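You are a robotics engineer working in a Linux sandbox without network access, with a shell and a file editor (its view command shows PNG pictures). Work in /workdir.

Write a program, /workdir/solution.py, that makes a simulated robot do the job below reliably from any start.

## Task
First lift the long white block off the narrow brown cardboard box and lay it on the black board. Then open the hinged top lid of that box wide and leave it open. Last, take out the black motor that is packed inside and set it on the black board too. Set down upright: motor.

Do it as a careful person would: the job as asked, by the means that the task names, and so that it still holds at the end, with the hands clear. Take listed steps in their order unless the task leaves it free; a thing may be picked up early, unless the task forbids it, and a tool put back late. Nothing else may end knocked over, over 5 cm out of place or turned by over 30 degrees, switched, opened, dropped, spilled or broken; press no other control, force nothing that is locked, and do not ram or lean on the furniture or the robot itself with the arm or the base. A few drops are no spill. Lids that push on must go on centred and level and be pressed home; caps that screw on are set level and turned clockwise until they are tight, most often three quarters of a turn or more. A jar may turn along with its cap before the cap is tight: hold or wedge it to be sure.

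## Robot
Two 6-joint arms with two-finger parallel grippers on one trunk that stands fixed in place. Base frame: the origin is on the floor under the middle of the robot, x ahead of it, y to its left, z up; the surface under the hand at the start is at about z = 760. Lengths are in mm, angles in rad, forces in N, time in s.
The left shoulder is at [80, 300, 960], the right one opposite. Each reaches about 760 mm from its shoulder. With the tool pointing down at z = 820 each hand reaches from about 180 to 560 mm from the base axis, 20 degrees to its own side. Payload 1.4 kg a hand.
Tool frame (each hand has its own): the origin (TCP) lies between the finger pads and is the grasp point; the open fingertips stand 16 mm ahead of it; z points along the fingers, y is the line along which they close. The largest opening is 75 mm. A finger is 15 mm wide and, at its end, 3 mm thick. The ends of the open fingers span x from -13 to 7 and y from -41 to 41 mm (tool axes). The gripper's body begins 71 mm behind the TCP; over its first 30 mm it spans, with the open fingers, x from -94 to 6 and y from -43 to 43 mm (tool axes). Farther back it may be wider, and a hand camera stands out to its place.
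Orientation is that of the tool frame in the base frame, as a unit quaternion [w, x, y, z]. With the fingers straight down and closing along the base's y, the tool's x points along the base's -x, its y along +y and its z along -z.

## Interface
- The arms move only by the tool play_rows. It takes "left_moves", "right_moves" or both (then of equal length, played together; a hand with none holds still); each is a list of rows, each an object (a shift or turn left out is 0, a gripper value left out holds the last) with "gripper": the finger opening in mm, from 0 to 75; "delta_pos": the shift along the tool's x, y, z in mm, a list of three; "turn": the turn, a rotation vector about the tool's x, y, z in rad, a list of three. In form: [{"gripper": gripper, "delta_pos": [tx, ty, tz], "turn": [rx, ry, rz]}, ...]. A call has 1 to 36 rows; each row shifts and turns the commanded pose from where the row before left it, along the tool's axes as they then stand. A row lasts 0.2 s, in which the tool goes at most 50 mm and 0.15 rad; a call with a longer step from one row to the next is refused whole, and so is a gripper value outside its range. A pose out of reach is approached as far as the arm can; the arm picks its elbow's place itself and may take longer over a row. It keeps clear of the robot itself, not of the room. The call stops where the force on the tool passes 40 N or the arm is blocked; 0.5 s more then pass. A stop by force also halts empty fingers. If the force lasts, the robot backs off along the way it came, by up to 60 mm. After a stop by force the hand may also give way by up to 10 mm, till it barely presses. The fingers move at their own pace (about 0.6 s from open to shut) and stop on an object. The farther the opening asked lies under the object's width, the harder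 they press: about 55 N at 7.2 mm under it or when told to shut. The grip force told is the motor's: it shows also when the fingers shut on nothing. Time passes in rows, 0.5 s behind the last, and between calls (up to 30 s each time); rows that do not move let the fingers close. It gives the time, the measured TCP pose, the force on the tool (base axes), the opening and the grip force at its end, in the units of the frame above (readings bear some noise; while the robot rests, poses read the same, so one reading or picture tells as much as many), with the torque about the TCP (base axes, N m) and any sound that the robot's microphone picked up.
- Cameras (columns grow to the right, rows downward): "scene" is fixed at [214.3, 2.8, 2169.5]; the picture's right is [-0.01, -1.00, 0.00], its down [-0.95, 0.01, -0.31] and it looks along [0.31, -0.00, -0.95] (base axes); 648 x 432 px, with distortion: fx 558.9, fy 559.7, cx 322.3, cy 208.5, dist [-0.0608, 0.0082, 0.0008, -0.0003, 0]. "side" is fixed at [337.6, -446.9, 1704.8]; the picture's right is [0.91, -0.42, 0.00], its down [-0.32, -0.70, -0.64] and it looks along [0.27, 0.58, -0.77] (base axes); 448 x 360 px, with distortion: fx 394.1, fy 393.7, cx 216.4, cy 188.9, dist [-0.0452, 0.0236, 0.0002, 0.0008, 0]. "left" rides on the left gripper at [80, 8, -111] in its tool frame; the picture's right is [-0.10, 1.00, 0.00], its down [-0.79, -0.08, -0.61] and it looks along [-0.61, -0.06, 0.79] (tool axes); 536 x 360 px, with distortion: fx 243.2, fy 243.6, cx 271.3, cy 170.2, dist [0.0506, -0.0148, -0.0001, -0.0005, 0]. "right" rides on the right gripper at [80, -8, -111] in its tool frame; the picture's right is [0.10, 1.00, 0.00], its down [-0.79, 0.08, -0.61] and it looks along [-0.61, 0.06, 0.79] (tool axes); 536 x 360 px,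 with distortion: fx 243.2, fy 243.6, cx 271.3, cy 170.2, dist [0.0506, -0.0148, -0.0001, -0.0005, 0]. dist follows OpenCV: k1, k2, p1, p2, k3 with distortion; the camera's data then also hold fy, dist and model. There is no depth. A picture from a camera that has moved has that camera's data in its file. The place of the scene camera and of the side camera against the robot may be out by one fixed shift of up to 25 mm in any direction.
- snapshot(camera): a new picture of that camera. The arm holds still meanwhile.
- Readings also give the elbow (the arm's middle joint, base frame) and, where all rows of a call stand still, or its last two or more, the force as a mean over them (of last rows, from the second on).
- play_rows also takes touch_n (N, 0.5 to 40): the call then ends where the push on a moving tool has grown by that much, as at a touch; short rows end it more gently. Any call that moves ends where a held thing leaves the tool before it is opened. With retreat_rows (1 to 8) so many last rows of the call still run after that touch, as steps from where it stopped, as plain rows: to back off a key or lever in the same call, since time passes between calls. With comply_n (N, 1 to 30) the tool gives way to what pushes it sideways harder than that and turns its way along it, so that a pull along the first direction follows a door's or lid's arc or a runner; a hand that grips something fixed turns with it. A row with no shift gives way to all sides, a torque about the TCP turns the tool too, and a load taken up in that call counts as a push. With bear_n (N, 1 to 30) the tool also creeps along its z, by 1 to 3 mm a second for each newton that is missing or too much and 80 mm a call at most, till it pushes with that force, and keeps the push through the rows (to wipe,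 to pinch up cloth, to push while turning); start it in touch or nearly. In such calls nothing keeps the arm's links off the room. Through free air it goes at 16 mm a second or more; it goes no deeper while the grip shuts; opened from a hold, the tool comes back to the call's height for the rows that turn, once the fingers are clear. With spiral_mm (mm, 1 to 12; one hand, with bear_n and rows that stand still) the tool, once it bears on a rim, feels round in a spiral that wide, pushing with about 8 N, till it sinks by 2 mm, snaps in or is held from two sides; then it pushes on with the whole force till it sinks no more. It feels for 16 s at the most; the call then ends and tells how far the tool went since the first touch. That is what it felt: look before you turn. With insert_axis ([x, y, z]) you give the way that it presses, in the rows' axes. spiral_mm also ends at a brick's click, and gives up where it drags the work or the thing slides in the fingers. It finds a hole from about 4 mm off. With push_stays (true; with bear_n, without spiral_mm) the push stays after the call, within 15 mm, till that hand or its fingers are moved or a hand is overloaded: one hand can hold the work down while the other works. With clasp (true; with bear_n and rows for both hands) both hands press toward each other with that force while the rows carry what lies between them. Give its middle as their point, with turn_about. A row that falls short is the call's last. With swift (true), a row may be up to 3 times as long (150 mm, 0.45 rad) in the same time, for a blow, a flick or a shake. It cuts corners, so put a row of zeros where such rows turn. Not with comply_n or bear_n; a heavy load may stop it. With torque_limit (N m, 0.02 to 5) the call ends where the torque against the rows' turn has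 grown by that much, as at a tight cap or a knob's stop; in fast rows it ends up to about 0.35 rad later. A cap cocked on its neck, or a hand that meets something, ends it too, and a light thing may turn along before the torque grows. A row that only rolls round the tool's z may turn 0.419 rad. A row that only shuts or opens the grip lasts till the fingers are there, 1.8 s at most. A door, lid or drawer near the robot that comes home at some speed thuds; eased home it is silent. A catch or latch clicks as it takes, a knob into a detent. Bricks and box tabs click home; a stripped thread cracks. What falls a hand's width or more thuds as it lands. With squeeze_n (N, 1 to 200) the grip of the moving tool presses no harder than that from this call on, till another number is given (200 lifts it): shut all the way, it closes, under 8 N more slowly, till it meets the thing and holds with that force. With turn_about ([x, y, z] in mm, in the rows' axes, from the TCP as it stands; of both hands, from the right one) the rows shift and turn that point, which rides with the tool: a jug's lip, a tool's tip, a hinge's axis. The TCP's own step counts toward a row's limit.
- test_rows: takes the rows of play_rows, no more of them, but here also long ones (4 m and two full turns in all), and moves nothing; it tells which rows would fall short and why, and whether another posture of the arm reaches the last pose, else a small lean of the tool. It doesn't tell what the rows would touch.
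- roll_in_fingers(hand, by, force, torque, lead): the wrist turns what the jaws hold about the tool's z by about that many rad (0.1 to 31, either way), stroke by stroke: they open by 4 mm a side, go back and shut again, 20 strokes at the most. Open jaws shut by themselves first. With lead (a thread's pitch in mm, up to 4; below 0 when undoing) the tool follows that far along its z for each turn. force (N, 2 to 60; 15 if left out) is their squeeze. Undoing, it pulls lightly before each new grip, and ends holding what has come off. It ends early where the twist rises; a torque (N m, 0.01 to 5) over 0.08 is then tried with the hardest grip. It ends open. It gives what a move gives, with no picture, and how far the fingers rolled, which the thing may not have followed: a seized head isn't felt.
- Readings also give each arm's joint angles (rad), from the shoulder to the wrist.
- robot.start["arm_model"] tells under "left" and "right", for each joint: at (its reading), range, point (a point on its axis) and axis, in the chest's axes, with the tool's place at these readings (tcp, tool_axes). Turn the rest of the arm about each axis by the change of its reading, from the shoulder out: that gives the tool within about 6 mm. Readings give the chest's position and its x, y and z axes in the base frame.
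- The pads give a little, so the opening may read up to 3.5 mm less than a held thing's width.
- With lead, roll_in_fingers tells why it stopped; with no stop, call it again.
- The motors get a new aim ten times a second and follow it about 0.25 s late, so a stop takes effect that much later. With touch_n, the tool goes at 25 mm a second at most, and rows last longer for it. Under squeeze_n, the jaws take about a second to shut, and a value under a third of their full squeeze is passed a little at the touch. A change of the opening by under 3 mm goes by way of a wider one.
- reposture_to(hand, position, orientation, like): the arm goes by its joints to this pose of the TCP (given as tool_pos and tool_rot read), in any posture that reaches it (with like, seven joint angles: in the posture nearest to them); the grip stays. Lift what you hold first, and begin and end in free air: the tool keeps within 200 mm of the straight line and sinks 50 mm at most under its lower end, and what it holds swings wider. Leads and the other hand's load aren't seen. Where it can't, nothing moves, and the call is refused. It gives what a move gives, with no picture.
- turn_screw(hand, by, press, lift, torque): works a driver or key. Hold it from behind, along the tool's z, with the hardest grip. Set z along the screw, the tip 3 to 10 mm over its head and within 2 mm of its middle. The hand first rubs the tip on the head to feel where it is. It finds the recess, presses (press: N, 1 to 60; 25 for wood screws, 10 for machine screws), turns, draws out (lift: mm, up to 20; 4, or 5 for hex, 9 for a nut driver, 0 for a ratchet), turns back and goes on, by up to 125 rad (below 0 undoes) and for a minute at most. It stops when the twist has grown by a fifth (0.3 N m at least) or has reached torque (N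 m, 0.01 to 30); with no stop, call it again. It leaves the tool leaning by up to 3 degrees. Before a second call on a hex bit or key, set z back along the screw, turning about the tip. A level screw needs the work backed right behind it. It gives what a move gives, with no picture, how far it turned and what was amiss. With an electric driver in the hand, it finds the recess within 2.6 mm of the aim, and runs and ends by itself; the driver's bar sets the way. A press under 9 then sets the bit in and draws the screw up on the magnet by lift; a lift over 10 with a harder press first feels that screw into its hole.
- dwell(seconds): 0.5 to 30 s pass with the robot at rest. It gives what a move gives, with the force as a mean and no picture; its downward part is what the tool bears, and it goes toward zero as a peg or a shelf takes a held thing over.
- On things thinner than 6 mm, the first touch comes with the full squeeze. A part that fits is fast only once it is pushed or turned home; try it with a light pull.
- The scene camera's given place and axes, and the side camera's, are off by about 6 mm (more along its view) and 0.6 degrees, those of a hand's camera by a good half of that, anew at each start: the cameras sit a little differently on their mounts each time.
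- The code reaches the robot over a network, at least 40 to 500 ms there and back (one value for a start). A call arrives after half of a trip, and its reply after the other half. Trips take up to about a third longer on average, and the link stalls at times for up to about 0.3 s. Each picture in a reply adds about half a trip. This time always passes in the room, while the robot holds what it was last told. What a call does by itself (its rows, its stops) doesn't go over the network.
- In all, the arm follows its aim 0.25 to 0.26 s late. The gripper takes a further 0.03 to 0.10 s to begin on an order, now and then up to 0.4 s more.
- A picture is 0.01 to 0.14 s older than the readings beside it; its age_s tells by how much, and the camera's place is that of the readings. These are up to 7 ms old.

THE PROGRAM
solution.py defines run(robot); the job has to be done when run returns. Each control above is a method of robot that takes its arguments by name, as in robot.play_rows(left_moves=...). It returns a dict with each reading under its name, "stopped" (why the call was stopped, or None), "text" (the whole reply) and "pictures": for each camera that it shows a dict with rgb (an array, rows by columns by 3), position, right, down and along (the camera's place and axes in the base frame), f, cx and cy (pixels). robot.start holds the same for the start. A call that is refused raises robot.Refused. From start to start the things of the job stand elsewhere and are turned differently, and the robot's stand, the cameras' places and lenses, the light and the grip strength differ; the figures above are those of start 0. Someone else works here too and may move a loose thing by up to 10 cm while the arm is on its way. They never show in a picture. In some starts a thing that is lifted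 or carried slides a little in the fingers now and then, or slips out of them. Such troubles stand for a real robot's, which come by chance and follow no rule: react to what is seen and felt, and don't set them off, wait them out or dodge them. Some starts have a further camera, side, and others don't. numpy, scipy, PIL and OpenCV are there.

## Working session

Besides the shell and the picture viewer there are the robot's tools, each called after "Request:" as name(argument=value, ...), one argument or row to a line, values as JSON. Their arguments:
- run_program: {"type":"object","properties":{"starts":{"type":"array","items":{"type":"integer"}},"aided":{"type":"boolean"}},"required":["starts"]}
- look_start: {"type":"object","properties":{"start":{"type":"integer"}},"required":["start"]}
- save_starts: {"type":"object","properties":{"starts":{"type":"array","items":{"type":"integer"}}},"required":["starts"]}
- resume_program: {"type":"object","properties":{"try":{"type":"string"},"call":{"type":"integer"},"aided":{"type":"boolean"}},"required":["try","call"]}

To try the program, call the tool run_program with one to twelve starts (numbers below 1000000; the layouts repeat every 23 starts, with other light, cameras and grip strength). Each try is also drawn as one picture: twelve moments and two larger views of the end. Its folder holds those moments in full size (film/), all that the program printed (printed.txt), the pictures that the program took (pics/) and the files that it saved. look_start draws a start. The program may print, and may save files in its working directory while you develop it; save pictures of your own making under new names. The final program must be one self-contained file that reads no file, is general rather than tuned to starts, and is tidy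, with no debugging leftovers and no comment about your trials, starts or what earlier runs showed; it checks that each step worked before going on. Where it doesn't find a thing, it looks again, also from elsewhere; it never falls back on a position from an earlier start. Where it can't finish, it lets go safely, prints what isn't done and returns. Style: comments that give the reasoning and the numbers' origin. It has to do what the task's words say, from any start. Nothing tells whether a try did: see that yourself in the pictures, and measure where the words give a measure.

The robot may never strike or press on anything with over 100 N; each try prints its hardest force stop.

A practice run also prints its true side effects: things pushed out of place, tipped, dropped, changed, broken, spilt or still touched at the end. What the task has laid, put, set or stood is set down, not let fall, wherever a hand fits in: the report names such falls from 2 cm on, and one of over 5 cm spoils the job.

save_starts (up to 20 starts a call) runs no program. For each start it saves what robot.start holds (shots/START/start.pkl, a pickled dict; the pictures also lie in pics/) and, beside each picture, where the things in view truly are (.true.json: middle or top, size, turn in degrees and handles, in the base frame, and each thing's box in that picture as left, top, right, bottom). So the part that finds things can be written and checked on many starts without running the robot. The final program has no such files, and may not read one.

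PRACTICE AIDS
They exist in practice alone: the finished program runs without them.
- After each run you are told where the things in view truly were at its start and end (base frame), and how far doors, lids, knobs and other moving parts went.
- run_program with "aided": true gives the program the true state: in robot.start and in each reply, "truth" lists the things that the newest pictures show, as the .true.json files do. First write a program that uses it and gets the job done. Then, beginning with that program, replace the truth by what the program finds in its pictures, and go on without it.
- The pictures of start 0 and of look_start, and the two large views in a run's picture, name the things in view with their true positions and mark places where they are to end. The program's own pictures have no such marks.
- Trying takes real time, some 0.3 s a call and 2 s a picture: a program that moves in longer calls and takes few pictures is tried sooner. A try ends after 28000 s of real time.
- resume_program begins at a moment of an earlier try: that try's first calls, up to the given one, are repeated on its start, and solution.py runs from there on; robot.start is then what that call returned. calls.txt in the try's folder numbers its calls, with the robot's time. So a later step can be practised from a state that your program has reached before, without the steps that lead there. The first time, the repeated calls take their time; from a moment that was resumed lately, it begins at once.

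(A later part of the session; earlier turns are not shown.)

Request:
run_program(
  starts=[127,128,129,130,131,132,133,134,135,136,137,138],
  aided=false,
)

```text
start 127: the program ran to its end; ended at 170 s after 138 calls; force stops 0; side effects: none; picture: runs/048_start127/film.png
truly, at the start (base frame, mm): white block middle [613.0, 160.0, 883.0]; black board middle [487.0, -99.0, 768.0], turned 87.0 degrees; cardboard box lid middle [588.0, 160.0, 874.0], turned to -0.0 degrees (shut 0.0, open 150.0); yellow sticky flag middle [524.0, -318.0, 760.0], turned 138.0 degrees; flat usb plug middle [466.0, 456.0, 764.0], turned -5.0 degrees; small screwdriver middle [563.0, -394.0, 767.0], turned -53.0 degrees; eraser middle [450.0, -520.0, 766.0], turned -110.0 degrees; cardboard box middle [591.0, 160.0, 816.0], turned 90.0 degrees; usb lead middle [616.0, 304.0, 764.0]; yellow sticky flag middle [521.0, -108.0, 779.0], turned -3.0 degrees; data plug middle [562.0, 456.0, 764.0], turned 30.0 degrees; driver bit middle [629.0, -398.0, 763.0], turned -88.0 degrees; sticky note pad middle [610.0, -439.0, 769.0], turned -70.0 degrees; yellow sticky flag middle [585.0, -126.0, 777.0], turned -96.0 degrees; yellow pencil middle [664.0, -426.0, 764.0], turned -92.0 degrees; data lead middle [717.0, 243.0, 766.0]
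truly, at the end (base frame, mm): white block middle [434.0, -22.0, 785.0]; black board middle [487.0, -99.0, 768.0], turned 86.0 degrees; cardboard box lid middle [764.0, 159.0, 938.0], turned to 140.8 degrees (shut 0.0, open 150.0); long stepper motor middle [572.0, 22.0, 810.0], turned 89.0 degrees; eraser middle [450.0, -520.0, 766.0], turned -110.0 degrees; flat usb plug middle [466.0, 456.0, 764.0], turned -5.0 degrees; marker pen middle [460.0, -650.0, 769.0], turned -78.0 degrees; cardboard box middle [588.0, 160.0, 816.0], turned 89.0 degrees; data plug middle [562.0, 456.0, 764.0], turned 30.0 degrees; usb lead middle [616.0, 304.0, 764.0]; yellow sticky flag middle [524.0, -318.0, 760.0], turned 138.0 degrees; sticky note pad middle [610.0, -439.0, 769.0], turned -70.0 degrees; small screwdriver middle [563.0, -394.0, 767.0], turned -53.0 degrees; driver bit middle [629.0, -398.0, 763.0], turned -88.0 degrees; sponge middle [470.0, -820.0, 776.0]; yellow jar lid middle [711.0, -494.0, 844.0], turned -90.0 degrees
truly, parts that move: cardboard box lid turns from 0 (shut) to 150 (open) degrees: -0 at the start, -0 to 140.8 on the way, 140.8 at the end; jog button slides from 0 (shut) to 3 (open) mm: -0 at the start, -0 to -0 on the way, -0 at the end; red stop knob slides from 0 (shut) to 7 (open) mm: 0 at the start, 0 to 0 on the way, 0 at the end; control box power switch turns from -9 (shut) to 9 (open) degrees: 9 at the start, 9 to 9 on the way, 9 at the end; self test button slides from 0 (shut) to 2 (open) mm: -0 at the start, -0 to -0 on the way, -0 at the end; home button slides from 0 (shut) to 2 (open) mm: -0 at the start, -0 to -0 on the way, -0 at the end; clear button slides from 0 (shut) to 2 (open) mm: -0 at the start, -0 to -0 on the way, -0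 at the end

start 128: the program ran to its end; ended at 199 s after 140 calls; force stops 0; side effects: none; picture: runs/048_start128/film.png
truly, at the start (base frame, mm): white block middle [583.0, 214.0, 883.0]; black board middle [542.0, -65.0, 769.0], turned -102.0 degrees; cardboard box lid middle [588.0, 210.0, 874.0], turned to -0.0 degrees (shut 0.0, open 150.0); yellow sticky flag middle [524.0, -268.0, 760.0], turned 138.0 degrees; eraser middle [450.0, -470.0, 766.0], turned -110.0 degrees; small screwdriver middle [563.0, -344.0, 767.0], turned -53.0 degrees; cardboard box middle [591.0, 210.0, 816.0], turned 90.0 degrees; flat usb plug middle [466.0, 506.0, 764.0], turned -5.0 degrees; usb lead middle [616.0, 354.0, 764.0]; sticky note pad middle [610.0, -389.0, 769.0], turned -70.0 degrees; driver bit middle [629.0, -348.0, 763.0], turned -88.0 degrees; data plug middle [562.0, 506.0, 764.0], turned 30.0 degrees; yellow sticky flag middle [511.0, -52.0, 779.0], turned 168.0 degrees; yellow pencil middle [664.0, -376.0, 764.0], turned -92.0 degrees; yellow sticky flag middle [449.0, -23.0, 777.0], turned 75.0 degrees; marker pen middle [460.0, -600.0, 769.0], turned -78.0 degrees
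truly, at the end (base frame, mm): white block middle [479.0, -111.0, 785.0]; black board middle [542.0, -65.0, 769.0], turned -102.0 degrees; cardboard box lid middle [766.0, 211.0, 937.0], turned to 142.0 degrees (shut 0.0, open 150.0); long stepper motor middle [553.0, 50.0, 811.0], turned 90.0 degrees; eraser middle [450.0, -470.0, 766.0], turned -110.0 degrees; marker pen middle [460.0, -600.0, 769.0], turned -78.0 degrees; cardboard box middle [588.0, 211.0, 816.0], turned 90.0 degrees; flat usb plug middle [466.0, 506.0, 764.0], turned -5.0 degrees; usb lead middle [616.0, 354.0, 764.0]; data plug middle [562.0, 506.0, 764.0], turned 30.0 degrees; sponge middle [470.0, -770.0, 776.0]; sticky note pad middle [610.0, -389.0, 769.0], turned -70.0 degrees; yellow sticky flag middle [449.0, -23.0, 777.0], turned 75.0 degrees; small screwdriver middle [563.0, -344.0, 767.0], turned -53.0 degrees; yellow sticky flag middle [524.0, -268.0, 760.0], turned 138.0 degrees; aa battery middle [650.0, -598.0, 767.0], turned 0.0 degrees
truly, parts that move: cardboard box lid turns from 0 (shut) to 150 (open) degrees: -0 at the start, -0 to 142 on the way, 142 at the end; jog button slides from 0 (shut) to 3 (open) mm: -0 at the start, -0 to -0 on the way, -0 at the end; red stop knob slides from 0 (shut) to 7 (open) mm: 0 at the start, 0 to 0 on the way, 0 at the end; self test button slides from 0 (shut) to 2 (open) mm: -0 at the start, -0 to -0 on the way, -0 at the end; home button slides from 0 (shut) to 2 (open) mm: -0 at the start, -0 to -0 on the way, -0 at the end; clear button slides from 0 (shut) to 2 (open) mm: -0 at the start, -0 to -0 on the way, -0 at the end; control box power switch turns from -9 (shut) to 9 (open) degrees: 9 at the start, 9 to 9 on the way, 9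 at the end

start 129: the program ran to its end; ended at 155 s after 126 calls; force stops 0; side effects: none; picture: runs/048_start129/film.png
truly, at the start (base frame, mm): white block middle [590.0, 160.0, 883.0]; black board middle [453.0, -123.0, 768.0], turned 177.0 degrees; cardboard box lid middle [588.0, 160.0, 874.0], turned to -0.0 degrees (shut 0.0, open 150.0); yellow sticky flag middle [524.0, -318.0, 760.0], turned 138.0 degrees; flat usb plug middle [466.0, 456.0, 764.0], turned -5.0 degrees; small screwdriver middle [563.0, -394.0, 767.0], turned -53.0 degrees; usb lead middle [616.0, 304.0, 764.0]; yellow sticky flag middle [462.0, -89.0, 779.0], turned 88.0 degrees; cardboard box middle [591.0, 160.0, 816.0], turned 90.0 degrees; eraser middle [450.0, -520.0, 766.0], turned -110.0 degrees; data plug middle [562.0, 456.0, 764.0], turned 30.0 degrees; driver bit middle [629.0, -398.0, 763.0], turned -88.0 degrees; sticky note pad middle [610.0, -439.0, 769.0], turned -70.0 degrees; yellow sticky flag middle [479.0, -24.0, 777.0], turned -5.0 degrees; yellow pencil middle [664.0, -426.0, 764.0], turned -92.0 degrees; data lead middle [717.0, 243.0, 766.0]
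truly, at the end (base frame, mm): white block middle [366.0, -122.0, 785.0]; black board middle [453.0, -123.0, 768.0], turned 177.0 degrees; cardboard box lid middle [763.0, 161.0, 939.0], turned to 140.6 degrees (shut 0.0, open 150.0); long stepper motor middle [409.0, -38.0, 810.0], turned 90.0 degrees; eraser middle [450.0, -520.0, 766.0], turned -110.0 degrees; flat usb plug middle [466.0, 456.0, 764.0], turned -5.0 degrees; marker pen middle [460.0, -650.0, 769.0], turned -78.0 degrees; cardboard box middle [587.0, 162.0, 816.0], turned 90.0 degrees; data plug middle [562.0, 456.0, 764.0], turned 30.0 degrees; usb lead middle [616.0, 304.0, 764.0]; yellow sticky flag middle [524.0, -318.0, 760.0], turned 138.0 degrees; small screwdriver middle [563.0, -394.0, 767.0], turned -53.0 degrees; sticky note pad middle [610.0, -439.0, 769.0], turned -70.0 degrees; yellow sticky flag middle [479.0, -24.0, 777.0], turned -5.0 degrees; driver bit middle [629.0, -398.0, 763.0], turned -88.0 degrees; yellow jar lid middle [711.0, -494.0, 844.0], turned -90.0 degrees
truly, parts that move: cardboard box lid turns from 0 (shut) to 150 (open) degrees: -0 at the start, -0 to 140.6 on the way, 140.6 at the end; jog button slides from 0 (shut) to 3 (open) mm: -0 at the start, -0 to -0 on the way, -0 at the end; red stop knob slides from 0 (shut) to 7 (open) mm: 0 at the start, 0 to 0 on the way, 0 at the end; self test button slides from 0 (shut) to 2 (open) mm: -0 at the start, -0 to -0 on the way, -0 at the end; home button slides from 0 (shut) to 2 (open) mm: -0 at the start, -0 to -0 on the way, -0 at the end; control box power switch turns from -9 (shut) to 9 (open) degrees: 9 at the start, 9 to 9 on the way, 9 at the end; clear button slides from 0 (shut) to 2 (open) mm: -0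 at the start, -0 to -0 on the way, -0 at the end

start 130: the program ran to its end; ended at 149 s after 125 calls; force stops 0; side effects: none; picture: runs/048_start130/film.png
truly, at the start (base frame, mm): white block middle [574.0, 157.0, 883.0]; black board middle [491.0, -84.0, 768.0], turned -169.0 degrees; cardboard box lid middle [588.0, 160.0, 874.0], turned to -0.0 degrees (shut 0.0, open 150.0); yellow sticky flag middle [524.0, -318.0, 760.0], turned 138.0 degrees; flat usb plug middle [466.0, 456.0, 764.0], turned -5.0 degrees; small screwdriver middle [563.0, -394.0, 767.0], turned -53.0 degrees; usb lead middle [616.0, 304.0, 764.0]; cardboard box middle [591.0, 160.0, 816.0], turned 90.0 degrees; data plug middle [562.0, 456.0, 764.0], turned 30.0 degrees; eraser middle [450.0, -520.0, 766.0], turned -110.0 degrees; driver bit middle [629.0, -398.0, 763.0], turned -88.0 degrees; sticky note pad middle [610.0, -439.0, 769.0], turned -70.0 degrees; yellow sticky flag middle [489.0, -48.0, 779.0], turned 101.0 degrees; yellow pencil middle [664.0, -426.0, 764.0], turned -92.0 degrees; yellow sticky flag middle [493.0, 18.0, 777.0], turned 8.0 degrees; data lead middle [717.0, 243.0, 766.0]
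truly, at the end (base frame, mm): white block middle [400.0, -12.0, 785.0]; black board middle [491.0, -84.0, 768.0], turned -169.0 degrees; cardboard box lid middle [769.0, 161.0, 935.0], turned to 142.9 degrees (shut 0.0, open 150.0); long stepper motor middle [576.0, 22.0, 810.0], turned 89.0 degrees; eraser middle [450.0, -520.0, 766.0], turned -110.0 degrees; flat usb plug middle [466.0, 456.0, 764.0], turned -5.0 degrees; marker pen middle [460.0, -650.0, 769.0], turned -78.0 degrees; cardboard box middle [590.0, 161.0, 816.0], turned 90.0 degrees; data plug middle [562.0, 456.0, 764.0], turned 30.0 degrees; usb lead middle [616.0, 304.0, 764.0]; yellow sticky flag middle [524.0, -318.0, 760.0], turned 138.0 degrees; yellow sticky flag middle [493.0, 18.0, 777.0], turned 8.0 degrees; small screwdriver middle [563.0, -394.0, 767.0], turned -53.0 degrees; sticky note pad middle [610.0, -439.0, 769.0], turned -70.0 degrees; driver bit middle [629.0, -398.0, 763.0], turned -88.0 degrees; yellow jar lid middle [711.0, -494.0, 844.0], turned -90.0 degrees
truly, parts that move: cardboard box lid turns from 0 (shut) to 150 (open) degrees: -0 at the start, -0 to 142.9 on the way, 142.9 at the end; jog button slides from 0 (shut) to 3 (open) mm: -0 at the start, -0 to -0 on the way, -0 at the end; red stop knob slides from 0 (shut) to 7 (open) mm: 0 at the start, 0 to 0 on the way, 0 at the end; control box power switch turns from -9 (shut) to 9 (open) degrees: 9 at the start, 9 to 9 on the way, 9 at the end; self test button slides from 0 (shut) to 2 (open) mm: -0 at the start, -0 to -0 on the way, -0 at the end; home button slides from 0 (shut) to 2 (open) mm: -0 at the start, -0 to -0 on the way, -0 at the end; clear button slides from 0 (shut) to 2 (open) mm: -0 at the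 start, -0 to -0 on the way, -0 at the end

start 131: the program ran to its end; ended at 198 s after 149 calls; force stops 0; side effects: none; picture: runs/048_start131/film.png
truly, at the start (base frame, mm): white block middle [633.0, 207.0, 883.0]; black board middle [482.0, -68.0, 769.0], turned 105.0 degrees; cardboard box lid middle [588.0, 210.0, 874.0], turned to -0.0 degrees (shut 0.0, open 150.0); yellow sticky flag middle [524.0, -268.0, 760.0], turned 138.0 degrees; eraser middle [450.0, -470.0, 766.0], turned -110.0 degrees; small screwdriver middle [563.0, -344.0, 767.0], turned -53.0 degrees; cardboard box middle [591.0, 210.0, 816.0], turned 90.0 degrees; flat usb plug middle [466.0, 506.0, 764.0], turned -5.0 degrees; usb lead middle [616.0, 354.0, 764.0]; sticky note pad middle [610.0, -389.0, 769.0], turned -70.0 degrees; driver bit middle [629.0, -348.0, 763.0], turned -88.0 degrees; yellow sticky flag middle [517.0, -64.0, 779.0], turned 15.0 degrees; data plug middle [562.0, 506.0, 764.0], turned 30.0 degrees; yellow pencil middle [664.0, -376.0, 764.0], turned -92.0 degrees; yellow sticky flag middle [584.0, -63.0, 777.0], turned -78.0 degrees; marker pen middle [460.0, -600.0, 769.0], turned -78.0 degrees
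truly, at the end (base frame, mm): white block middle [429.0, 14.0, 785.0]; black board middle [482.0, -68.0, 769.0], turned 105.0 degrees; cardboard box lid middle [768.0, 210.0, 937.0], turned to 141.8 degrees (shut 0.0, open 150.0); long stepper motor middle [537.0, 81.0, 811.0], turned 109.0 degrees; eraser middle [450.0, -470.0, 766.0], turned -110.0 degrees; marker pen middle [460.0, -600.0, 769.0], turned -78.0 degrees; cardboard box middle [591.0, 210.0, 816.0], turned 90.0 degrees; flat usb plug middle [466.0, 506.0, 764.0], turned -5.0 degrees; usb lead middle [616.0, 354.0, 764.0]; data plug middle [562.0, 506.0, 764.0], turned 30.0 degrees; sponge middle [470.0, -770.0, 776.0]; sticky note pad middle [610.0, -389.0, 769.0], turned -70.0 degrees; small screwdriver middle [563.0, -344.0, 767.0], turned -53.0 degrees; yellow sticky flag middle [524.0, -268.0, 760.0], turned 138.0 degrees; aa battery middle [650.0, -598.0, 767.0], turned 0.0 degrees; yellow jar lid middle [711.0, -444.0, 844.0], turned -90.0 degrees
truly, parts that move: cardboard box lid turns from 0 (shut) to 150 (open) degrees: -0 at the start, -0 to 141.8 on the way, 141.8 at the end; jog button slides from 0 (shut) to 3 (open) mm: -0 at the start, -0 to -0 on the way, -0 at the end; red stop knob slides from 0 (shut) to 7 (open) mm: 0 at the start, 0 to 0 on the way, 0 at the end; self test button slides from 0 (shut) to 2 (open) mm: -0 at the start, -0 to -0 on the way, -0 at the end; home button slides from 0 (shut) to 2 (open) mm: -0 at the start, -0 to -0 on the way, -0 at the end; clear button slides from 0 (shut) to 2 (open) mm: -0 at the start, -0 to -0 on the way, -0 at the end; control box power switch turns from -9 (shut) to 9 (open) degrees: 9 at the start, 9 to 9 on the way, 9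 at the end

start 132: the program ran to its end; ended at 232 s after 174 calls; force stops 0; side effects: none; picture: runs/048_start132/film.png
truly, at the start (base frame, mm): white block middle [623.0, 152.0, 883.0]; black board middle [584.0, -76.0, 768.0], turned -92.0 degrees; cardboard box lid middle [588.0, 160.0, 874.0], turned to -0.0 degrees (shut 0.0, open 150.0); yellow sticky flag middle [524.0, -318.0, 760.0], turned 138.0 degrees; flat usb plug middle [466.0, 456.0, 764.0], turned -5.0 degrees; small screwdriver middle [563.0, -394.0, 767.0], turned -53.0 degrees; eraser middle [450.0, -520.0, 766.0], turned -110.0 degrees; usb lead middle [616.0, 304.0, 764.0]; cardboard box middle [591.0, 160.0, 816.0], turned 90.0 degrees; data plug middle [562.0, 456.0, 764.0], turned 30.0 degrees; driver bit middle [629.0, -398.0, 763.0], turned -88.0 degrees; sticky note pad middle [610.0, -439.0, 769.0], turned -70.0 degrees; yellow sticky flag middle [485.0, -52.0, 777.0], turned 85.0 degrees; yellow sticky flag middle [549.0, -69.0, 779.0], turned 178.0 degrees; yellow pencil middle [664.0, -426.0, 764.0], turned -92.0 degrees; data lead middle [717.0, 243.0, 766.0]
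truly, at the end (base frame, mm): white block middle [565.0, -40.0, 785.0]; black board middle [584.0, -76.0, 768.0], turned -92.0 degrees; cardboard box lid middle [769.0, 157.0, 934.0], turned to 144.0 degrees (shut 0.0, open 150.0); long stepper motor middle [570.0, 42.0, 810.0], turned 76.0 degrees; eraser middle [450.0, -520.0, 766.0], turned -110.0 degrees; flat usb plug middle [466.0, 456.0, 764.0], turned -5.0 degrees; marker pen middle [460.0, -650.0, 769.0], turned -78.0 degrees; cardboard box middle [590.0, 167.0, 816.0], turned 87.0 degrees; usb lead middle [616.0, 304.0, 764.0]; data plug middle [562.0, 456.0, 764.0], turned 30.0 degrees; yellow sticky flag middle [524.0, -318.0, 760.0], turned 138.0 degrees; sticky note pad middle [610.0, -439.0, 769.0], turned -70.0 degrees; small screwdriver middle [563.0, -394.0, 767.0], turned -53.0 degrees; driver bit middle [629.0, -398.0, 763.0], turned -88.0 degrees; yellow jar lid middle [711.0, -494.0, 844.0], turned -90.0 degrees; yellow pencil middle [664.0, -426.0, 764.0], turned -92.0 degrees
truly, parts that move: cardboard box lid turns from 0 (shut) to 150 (open) degrees: -0 at the start, -0 to 144 on the way, 144 at the end; jog button slides from 0 (shut) to 3 (open) mm: -0 at the start, -0 to -0 on the way, -0 at the end; red stop knob slides from 0 (shut) to 7 (open) mm: 0 at the start, 0 to 0 on the way, 0 at the end; self test button slides from 0 (shut) to 2 (open) mm: -0 at the start, -0 to -0 on the way, -0 at the end; home button slides from 0 (shut) to 2 (open) mm: -0 at the start, -0 to -0 on the way, -0 at the end; clear button slides from 0 (shut) to 2 (open) mm: -0 at the start, -0 to -0 on the way, -0 at the end; control box power switch turns from -9 (shut) to 9 (open) degrees: 9 at the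 start, 9 to 9 on the way, 9 at the end

start 133: the program ran to its end; ended at 176 s after 138 calls; force stops 0; side effects: none; picture: runs/048_start133/film.png
truly, at the start (base frame, mm): white block middle [564.0, 228.0, 883.0]; black board middle [473.0, -71.0, 768.0], turned 175.0 degrees; cardboard box lid middle [588.0, 210.0, 874.0], turned to -0.0 degrees (shut 0.0, open 150.0); yellow sticky flag middle [524.0, -268.0, 760.0], turned 138.0 degrees; eraser middle [450.0, -470.0, 766.0], turned -110.0 degrees; small screwdriver middle [563.0, -344.0, 767.0], turned -53.0 degrees; cardboard box middle [591.0, 210.0, 816.0], turned 90.0 degrees; flat usb plug middle [466.0, 506.0, 764.0], turned -5.0 degrees; usb lead middle [616.0, 354.0, 764.0]; sticky note pad middle [610.0, -389.0, 769.0], turned -70.0 degrees; driver bit middle [629.0, -348.0, 763.0], turned -88.0 degrees; data plug middle [562.0, 506.0, 764.0], turned 30.0 degrees; yellow pencil middle [664.0, -376.0, 764.0], turned -92.0 degrees; yellow sticky flag middle [483.0, -37.0, 779.0], turned 86.0 degrees; yellow sticky flag middle [502.0, 27.0, 777.0], turned -7.0 degrees; marker pen middle [460.0, -600.0, 769.0], turned -78.0 degrees
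truly, at the end (base frame, mm): white block middle [406.0, 28.0, 785.0]; black board middle [473.0, -71.0, 768.0], turned 175.0 degrees; cardboard box lid middle [771.0, 210.0, 934.0], turned to 144.0 degrees (shut 0.0, open 150.0); long stepper motor middle [414.0, -44.0, 810.0], turned 90.0 degrees; eraser middle [450.0, -470.0, 766.0], turned -110.0 degrees; marker pen middle [460.0, -600.0, 769.0], turned -78.0 degrees; cardboard box middle [591.0, 210.0, 816.0], turned 90.0 degrees; flat usb plug middle [466.0, 506.0, 764.0], turned -5.0 degrees; usb lead middle [616.0, 354.0, 764.0]; data plug middle [562.0, 506.0, 764.0], turned 30.0 degrees; yellow sticky flag middle [502.0, 27.0, 777.0], turned -7.0 degrees; sponge middle [470.0, -770.0, 776.0]; sticky note pad middle [610.0, -389.0, 769.0], turned -70.0 degrees; small screwdriver middle [563.0, -344.0, 767.0], turned -53.0 degrees; yellow sticky flag middle [524.0, -268.0, 760.0], turned 138.0 degrees; yellow sticky flag middle [483.0, -37.0, 779.0], turned 86.0 degrees
truly, parts that move: cardboard box lid turns from 0 (shut) to 150 (open) degrees: -0 at the start, -0 to 144 on the way, 144 at the end; jog button slides from 0 (shut) to 3 (open) mm: -0 at the start, -0 to -0 on the way, -0 at the end; red stop knob slides from 0 (shut) to 7 (open) mm: 0 at the start, 0 to 0 on the way, 0 at the end; self test button slides from 0 (shut) to 2 (open) mm: -0 at the start, -0 to -0 on the way, -0 at the end; home button slides from 0 (shut) to 2 (open) mm: -0 at the start, -0 to -0 on the way, -0 at the end; control box power switch turns from -9 (shut) to 9 (open) degrees: 9 at the start, 9 to 9 on the way, 9 at the end; clear button slides from 0 (shut) to 2 (open) mm: -0 at the start, -0 to -0 on the way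, -0 at the end

start 134: the program ran to its end; ended at 185 s after 128 calls; force stops 0; side effects: none; picture: runs/048_start134/film.png
truly, at the start (base frame, mm): white block middle [604.0, 214.0, 883.0]; black board middle [584.0, -26.0, 768.0], turned -92.0 degrees; cardboard box lid middle [588.0, 210.0, 874.0], turned to -0.0 degrees (shut 0.0, open 150.0); yellow sticky flag middle [524.0, -268.0, 760.0], turned 138.0 degrees; eraser middle [450.0, -470.0, 766.0], turned -110.0 degrees; small screwdriver middle [563.0, -344.0, 767.0], turned -53.0 degrees; cardboard box middle [591.0, 210.0, 816.0], turned 90.0 degrees; flat usb plug middle [466.0, 506.0, 764.0], turned -5.0 degrees; usb lead middle [616.0, 354.0, 764.0]; sticky note pad middle [610.0, -389.0, 769.0], turned -70.0 degrees; driver bit middle [629.0, -348.0, 763.0], turned -88.0 degrees; data plug middle [562.0, 506.0, 764.0], turned 30.0 degrees; yellow pencil middle [664.0, -376.0, 764.0], turned -92.0 degrees; yellow sticky flag middle [485.0, -2.0, 777.0], turned 85.0 degrees; marker pen middle [460.0, -600.0, 769.0], turned -78.0 degrees; yellow sticky flag middle [549.0, -19.0, 779.0], turned 178.0 degrees
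truly, at the end (base frame, mm): white block middle [530.0, -61.0, 785.0]; black board middle [584.0, -27.0, 768.0], turned -92.0 degrees; cardboard box lid middle [768.0, 210.0, 932.0], turned to 145.3 degrees (shut 0.0, open 150.0); long stepper motor middle [588.0, 104.0, 810.0], turned 90.0 degrees; eraser middle [450.0, -470.0, 766.0], turned -110.0 degrees; marker pen middle [460.0, -600.0, 769.0], turned -78.0 degrees; cardboard box middle [587.0, 210.0, 816.0], turned 90.0 degrees; flat usb plug middle [466.0, 506.0, 764.0], turned -5.0 degrees; usb lead middle [616.0, 354.0, 764.0]; data plug middle [562.0, 506.0, 764.0], turned 30.0 degrees; sponge middle [470.0, -770.0, 776.0]; yellow sticky flag middle [485.0, -2.0, 777.0], turned 85.0 degrees; sticky note pad middle [610.0, -389.0, 769.0], turned -70.0 degrees; small screwdriver middle [563.0, -344.0, 767.0], turned -53.0 degrees; yellow sticky flag middle [524.0, -268.0, 760.0], turned 138.0 degrees; aa battery middle [650.0, -598.0, 767.0], turned 0.0 degrees
truly, parts that move: cardboard box lid turns from 0 (shut) to 150 (open) degrees: -0 at the start, -0 to 145.3 on the way, 145.3 at the end; jog button slides from 0 (shut) to 3 (open) mm: -0 at the start, -0 to -0 on the way, -0 at the end; red stop knob slides from 0 (shut) to 7 (open) mm: 0 at the start, 0 to 0 on the way, 0 at the end; self test button slides from 0 (shut) to 2 (open) mm: -0 at the start, -0 to -0 on the way, -0 at the end; home button slides from 0 (shut) to 2 (open) mm: -0 at the start, -0 to -0 on the way, -0 at the end; control box power switch turns from -9 (shut) to 9 (open) degrees: 9 at the start, 9 to 9 on the way, 9 at the end; clear button slides from 0 (shut) to 2 (open) mm: -0 at the start, -0 to -0 on the way,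 -0 at the end

start 135: the program ran to its end; ended at 161 s after 133 calls; force stops 0; side effects: none; picture: runs/048_start135/film.png
truly, at the start (base frame, mm): white block middle [613.0, 160.0, 883.0]; black board middle [547.0, -113.0, 768.0], turned 179.0 degrees; cardboard box lid middle [588.0, 160.0, 874.0], turned to -0.0 degrees (shut 0.0, open 150.0); yellow sticky flag middle [524.0, -318.0, 760.0], turned 138.0 degrees; flat usb plug middle [466.0, 456.0, 764.0], turned -5.0 degrees; small screwdriver middle [563.0, -394.0, 767.0], turned -53.0 degrees; cardboard box middle [591.0, 160.0, 816.0], turned 90.0 degrees; usb lead middle [616.0, 304.0, 764.0]; eraser middle [450.0, -520.0, 766.0], turned -110.0 degrees; data plug middle [562.0, 456.0, 764.0], turned 30.0 degrees; driver bit middle [629.0, -398.0, 763.0], turned -88.0 degrees; sticky note pad middle [610.0, -439.0, 769.0], turned -70.0 degrees; yellow sticky flag middle [554.0, -78.0, 779.0], turned 90.0 degrees; yellow pencil middle [664.0, -426.0, 764.0], turned -92.0 degrees; data lead middle [717.0, 243.0, 766.0]; yellow sticky flag middle [569.0, -14.0, 777.0], turned -3.0 degrees
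truly, at the end (base frame, mm): white block middle [470.0, -107.0, 785.0]; black board middle [547.0, -113.0, 768.0], turned 179.0 degrees; cardboard box lid middle [767.0, 160.0, 936.0], turned to 142.5 degrees (shut 0.0, open 150.0); long stepper motor middle [480.0, -11.0, 810.0], turned 87.0 degrees; eraser middle [450.0, -520.0, 766.0], turned -110.0 degrees; flat usb plug middle [466.0, 456.0, 764.0], turned -5.0 degrees; marker pen middle [460.0, -650.0, 769.0], turned -78.0 degrees; cardboard box middle [589.0, 161.0, 816.0], turned 90.0 degrees; data plug middle [562.0, 456.0, 764.0], turned 30.0 degrees; usb lead middle [616.0, 304.0, 764.0]; yellow sticky flag middle [524.0, -318.0, 760.0], turned 138.0 degrees; small screwdriver middle [563.0, -394.0, 767.0], turned -53.0 degrees; sticky note pad middle [610.0, -439.0, 769.0], turned -70.0 degrees; driver bit middle [629.0, -398.0, 763.0], turned -88.0 degrees; yellow jar lid middle [711.0, -494.0, 844.0], turned -90.0 degrees; sponge middle [470.0, -820.0, 776.0]
truly, parts that move: cardboard box lid turns from 0 (shut) to 150 (open) degrees: -0 at the start, -0 to 142.5 on the way, 142.5 at the end; jog button slides from 0 (shut) to 3 (open) mm: -0 at the start, -0 to -0 on the way, -0 at the end; red stop knob slides from 0 (shut) to 7 (open) mm: 0 at the start, 0 to 0 on the way, 0 at the end; self test button slides from 0 (shut) to 2 (open) mm: -0 at the start, -0 to -0 on the way, -0 at the end; home button slides from 0 (shut) to 2 (open) mm: -0 at the start, -0 to -0 on the way, -0 at the end; clear button slides from 0 (shut) to 2 (open) mm: -0 at the start, -0 to -0 on the way, -0 at the end; control box power switch turns from -9 (shut) to 9 (open) degrees: 9 at the start, 9 to 9 on the way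, 9 at the end

start 136: the program ran to its end; ended at 182 s after 143 calls; force stops 0; side effects: none; picture: runs/048_start136/film.png
truly, at the start (base frame, mm): white block middle [613.0, 160.0, 883.0]; black board middle [493.0, -116.0, 769.0], turned -98.0 degrees; cardboard box lid middle [588.0, 160.0, 874.0], turned to -0.0 degrees (shut 0.0, open 150.0); yellow sticky flag middle [524.0, -318.0, 760.0], turned 138.0 degrees; flat usb plug middle [466.0, 456.0, 764.0], turned -5.0 degrees; small screwdriver middle [563.0, -394.0, 767.0], turned -53.0 degrees; yellow sticky flag middle [460.0, -105.0, 779.0], turned 172.0 degrees; yellow sticky flag middle [397.0, -81.0, 777.0], turned 79.0 degrees; usb lead middle [616.0, 304.0, 764.0]; cardboard box middle [591.0, 160.0, 816.0], turned 90.0 degrees; eraser middle [450.0, -520.0, 766.0], turned -110.0 degrees; data plug middle [562.0, 456.0, 764.0], turned 30.0 degrees; driver bit middle [629.0, -398.0, 763.0], turned -88.0 degrees; sticky note pad middle [610.0, -439.0, 769.0], turned -70.0 degrees; yellow pencil middle [664.0, -426.0, 764.0], turned -92.0 degrees; data lead middle [717.0, 243.0, 766.0]
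truly, at the end (base frame, mm): white block middle [456.0, 4.0, 785.0]; black board middle [493.0, -116.0, 769.0], turned -98.0 degrees; cardboard box lid middle [765.0, 161.0, 935.0], turned to 143.0 degrees (shut 0.0, open 150.0); long stepper motor middle [406.0, -165.0, 811.0], turned 71.0 degrees; eraser middle [450.0, -520.0, 766.0], turned -110.0 degrees; marker pen middle [460.0, -650.0, 769.0], turned -78.0 degrees; cardboard box middle [586.0, 161.0, 816.0], turned 90.0 degrees; data plug middle [562.0, 456.0, 764.0], turned 30.0 degrees; usb lead middle [616.0, 304.0, 764.0]; yellow sticky flag middle [524.0, -318.0, 760.0], turned 138.0 degrees; small screwdriver middle [563.0, -394.0, 767.0], turned -53.0 degrees; sticky note pad middle [610.0, -439.0, 769.0], turned -70.0 degrees; driver bit middle [629.0, -398.0, 763.0], turned -88.0 degrees; yellow jar lid middle [711.0, -494.0, 844.0], turned -90.0 degrees; yellow pencil middle [664.0, -426.0, 764.0], turned -92.0 degrees; sponge middle [470.0, -820.0, 776.0]
truly, parts that move: cardboard box lid turns from 0 (shut) to 150 (open) degrees: -0 at the start, -0 to 143 on the way, 143 at the end; jog button slides from 0 (shut) to 3 (open) mm: -0 at the start, -0 to -0 on the way, -0 at the end; red stop knob slides from 0 (shut) to 7 (open) mm: 0 at the start, 0 to 0 on the way, 0 at the end; self test button slides from 0 (shut) to 2 (open) mm: -0 at the start, -0 to -0 on the way, -0 at the end; home button slides from 0 (shut) to 2 (open) mm: -0 at the start, -0 to -0 on the way, -0 at the end; control box power switch turns from -9 (shut) to 9 (open) degrees: 9 at the start, 9 to 9 on the way, 9 at the end; clear button slides from 0 (shut) to 2 (open) mm: -0 at the start, -0 to -0 on the way, -0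 at the end

start 137: the program ran to its end; ended at 153 s after 134 calls; force stops 0; side effects: none; picture: runs/048_start137/film.png
truly, at the start (base frame, mm): white block middle [622.0, 146.0, 883.0]; black board middle [507.0, -84.0, 768.0], turned -1.0 degrees; cardboard box lid middle [588.0, 160.0, 874.0], turned to -0.0 degrees (shut 0.0, open 150.0); yellow sticky flag middle [484.0, -183.0, 777.0], turned 176.0 degrees; yellow sticky flag middle [524.0, -318.0, 760.0], turned 138.0 degrees; flat usb plug middle [466.0, 456.0, 764.0], turned -5.0 degrees; yellow sticky flag middle [500.0, -119.0, 779.0], turned -91.0 degrees; small screwdriver middle [563.0, -394.0, 767.0], turned -53.0 degrees; usb lead middle [616.0, 304.0, 764.0]; cardboard box middle [591.0, 160.0, 816.0], turned 90.0 degrees; data plug middle [562.0, 456.0, 764.0], turned 30.0 degrees; eraser middle [450.0, -520.0, 766.0], turned -110.0 degrees; driver bit middle [629.0, -398.0, 763.0], turned -88.0 degrees; sticky note pad middle [610.0, -439.0, 769.0], turned -70.0 degrees; yellow pencil middle [664.0, -426.0, 764.0], turned -92.0 degrees; data lead middle [717.0, 243.0, 766.0]
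truly, at the end (base frame, mm): white block middle [453.0, 2.0, 785.0]; black board middle [507.0, -84.0, 768.0], turned -1.0 degrees; cardboard box lid middle [767.0, 160.0, 934.0], turned to 143.5 degrees (shut 0.0, open 150.0); long stepper motor middle [443.0, -80.0, 810.0], turned 89.0 degrees; eraser middle [450.0, -520.0, 766.0], turned -110.0 degrees; flat usb plug middle [466.0, 456.0, 764.0], turned -5.0 degrees; marker pen middle [460.0, -650.0, 769.0], turned -78.0 degrees; cardboard box middle [588.0, 160.0, 816.0], turned 90.0 degrees; data plug middle [562.0, 456.0, 764.0], turned 30.0 degrees; usb lead middle [616.0, 304.0, 764.0]; yellow sticky flag middle [524.0, -318.0, 760.0], turned 138.0 degrees; small screwdriver middle [563.0, -394.0, 767.0], turned -53.0 degrees; sticky note pad middle [610.0, -439.0, 769.0], turned -70.0 degrees; driver bit middle [629.0, -398.0, 763.0], turned -88.0 degrees; yellow jar lid middle [711.0, -494.0, 844.0], turned -90.0 degrees; yellow pencil middle [664.0, -426.0, 764.0], turned -92.0 degrees
truly, parts that move: cardboard box lid turns from 0 (shut) to 150 (open) degrees: -0 at the start, -0 to 143.5 on the way, 143.5 at the end; jog button slides from 0 (shut) to 3 (open) mm: -0 at the start, -0 to -0 on the way, -0 at the end; red stop knob slides from 0 (shut) to 7 (open) mm: 0 at the start, 0 to 0 on the way, 0 at the end; control box power switch turns from -9 (shut) to 9 (open) degrees: 9 at the start, 9 to 9 on the way, 9 at the end; self test button slides from 0 (shut) to 2 (open) mm: -0 at the start, -0 to -0 on the way, -0 at the end; home button slides from 0 (shut) to 2 (open) mm: -0 at the start, -0 to -0 on the way, -0 at the end; clear button slides from 0 (shut) to 2 (open) mm: -0 at the start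, -0 to -0 on the way, -0 at the end

start 138: the program ran to its end; ended at 162 s after 134 calls; force stops 0; side effects: none; picture: runs/048_start138/film.png
truly, at the start (base frame, mm): white block middle [592.0, 156.0, 883.0]; black board middle [515.0, -78.0, 768.0], turned -170.0 degrees; cardboard box lid middle [588.0, 160.0, 874.0], turned to -0.0 degrees (shut 0.0, open 150.0); yellow sticky flag middle [524.0, -318.0, 760.0], turned 138.0 degrees; flat usb plug middle [466.0, 456.0, 764.0], turned -5.0 degrees; small screwdriver middle [563.0, -394.0, 767.0], turned -53.0 degrees; usb lead middle [616.0, 304.0, 764.0]; cardboard box middle [591.0, 160.0, 816.0], turned 90.0 degrees; eraser middle [450.0, -520.0, 766.0], turned -110.0 degrees; data plug middle [562.0, 456.0, 764.0], turned 30.0 degrees; driver bit middle [629.0, -398.0, 763.0], turned -88.0 degrees; sticky note pad middle [610.0, -439.0, 769.0], turned -70.0 degrees; yellow sticky flag middle [513.0, -42.0, 779.0], turned 101.0 degrees; yellow pencil middle [664.0, -426.0, 764.0], turned -92.0 degrees; yellow sticky flag middle [518.0, 24.0, 777.0], turned 8.0 degrees; data lead middle [717.0, 243.0, 766.0]
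truly, at the end (base frame, mm): white block middle [439.0, -90.0, 785.0]; black board middle [515.0, -78.0, 768.0], turned -170.0 degrees; cardboard box lid middle [763.0, 162.0, 936.0], turned to 142.3 degrees (shut 0.0, open 150.0); long stepper motor middle [583.0, 26.0, 810.0], turned 89.0 degrees; flat usb plug middle [466.0, 456.0, 764.0], turned -5.0 degrees; eraser middle [450.0, -520.0, 766.0], turned -110.0 degrees; cardboard box middle [585.0, 162.0, 816.0], turned 90.0 degrees; marker pen middle [460.0, -650.0, 769.0], turned -78.0 degrees; data plug middle [562.0, 456.0, 764.0], turned 30.0 degrees; usb lead middle [616.0, 304.0, 764.0]; yellow sticky flag middle [524.0, -318.0, 760.0], turned 138.0 degrees; yellow sticky flag middle [518.0, 24.0, 777.0], turned 8.0 degrees; small screwdriver middle [563.0, -394.0, 767.0], turned -53.0 degrees; sticky note pad middle [610.0, -439.0, 769.0], turned -70.0 degrees; driver bit middle [629.0, -398.0, 763.0], turned -88.0 degrees; yellow jar lid middle [711.0, -494.0, 844.0], turned -90.0 degrees
truly, parts that move: cardboard box lid turns from 0 (shut) to 150 (open) degrees: -0 at the start, -0 to 142.3 on the way, 142.3 at the end; jog button slides from 0 (shut) to 3 (open) mm: -0 at the start, -0 to -0 on the way, -0 at the end; red stop knob slides from 0 (shut) to 7 (open) mm: 0 at the start, 0 to 0 on the way, 0 at the end; control box power switch turns from -9 (shut) to 9 (open) degrees: 9 at the start, 9 to 9 on the way, 9 at the end; self test button slides from 0 (shut) to 2 (open) mm: -0 at the start, -0 to -0 on the way, -0 at the end; home button slides from 0 (shut) to 2 (open) mm: -0 at the start, -0 to -0 on the way, -0 at the end; clear button slides from 0 (shut) to 2 (open) mm: -0 at the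 start, -0 to -0 on the way, -0 at the end
```

```bash
cd /workdir && ls runs/048_start132/ && for s in $(seq 127 138); do echo "== $s: $(cat runs/048_start$s/printed.txt | tr '\n' '|')"; done; head -30 runs/048_start132/calls.txt
```

```text
calls.txt
film
film.png
pics
printed.txt
solution.py
== 127: 
== 128: 
== 129: 
== 130: 
== 131: 
== 132: 
== 133: 
== 134: 
== 135: 
== 136: 
== 137: 
== 138: 
1 1.9 s play_rows
2 2.2 s snapshot
3 6.3 s play_rows
4 10.0 s play_rows
5 11.0 s play_rows
6 11.2 s snapshot
7 12.9 s play_rows
8 13.2 s snapshot
9 17.3 s play_rows
10 17.6 s snapshot
11 20.5 s play_rows
12 20.7 s snapshot
13 24.6 s play_rows
14 24.9 s snapshot
15 26.6 s play_rows
16 26.9 s snapshot
17 28.1 s play_rows
18 28.3 s snapshot
19 29.8 s play_rows
20 30.8 s play_rows
21 31.7 s play_rows
22 32.7 s play_rows
23 33.6 s play_rows
24 34.6 s play_rows
25 35.5 s play_rows
26 36.5 s play_rows
27 37.4 s play_rows
28 38.4 s play_rows
29 39.4 s play_rows
30 40.3 s play_rows
```

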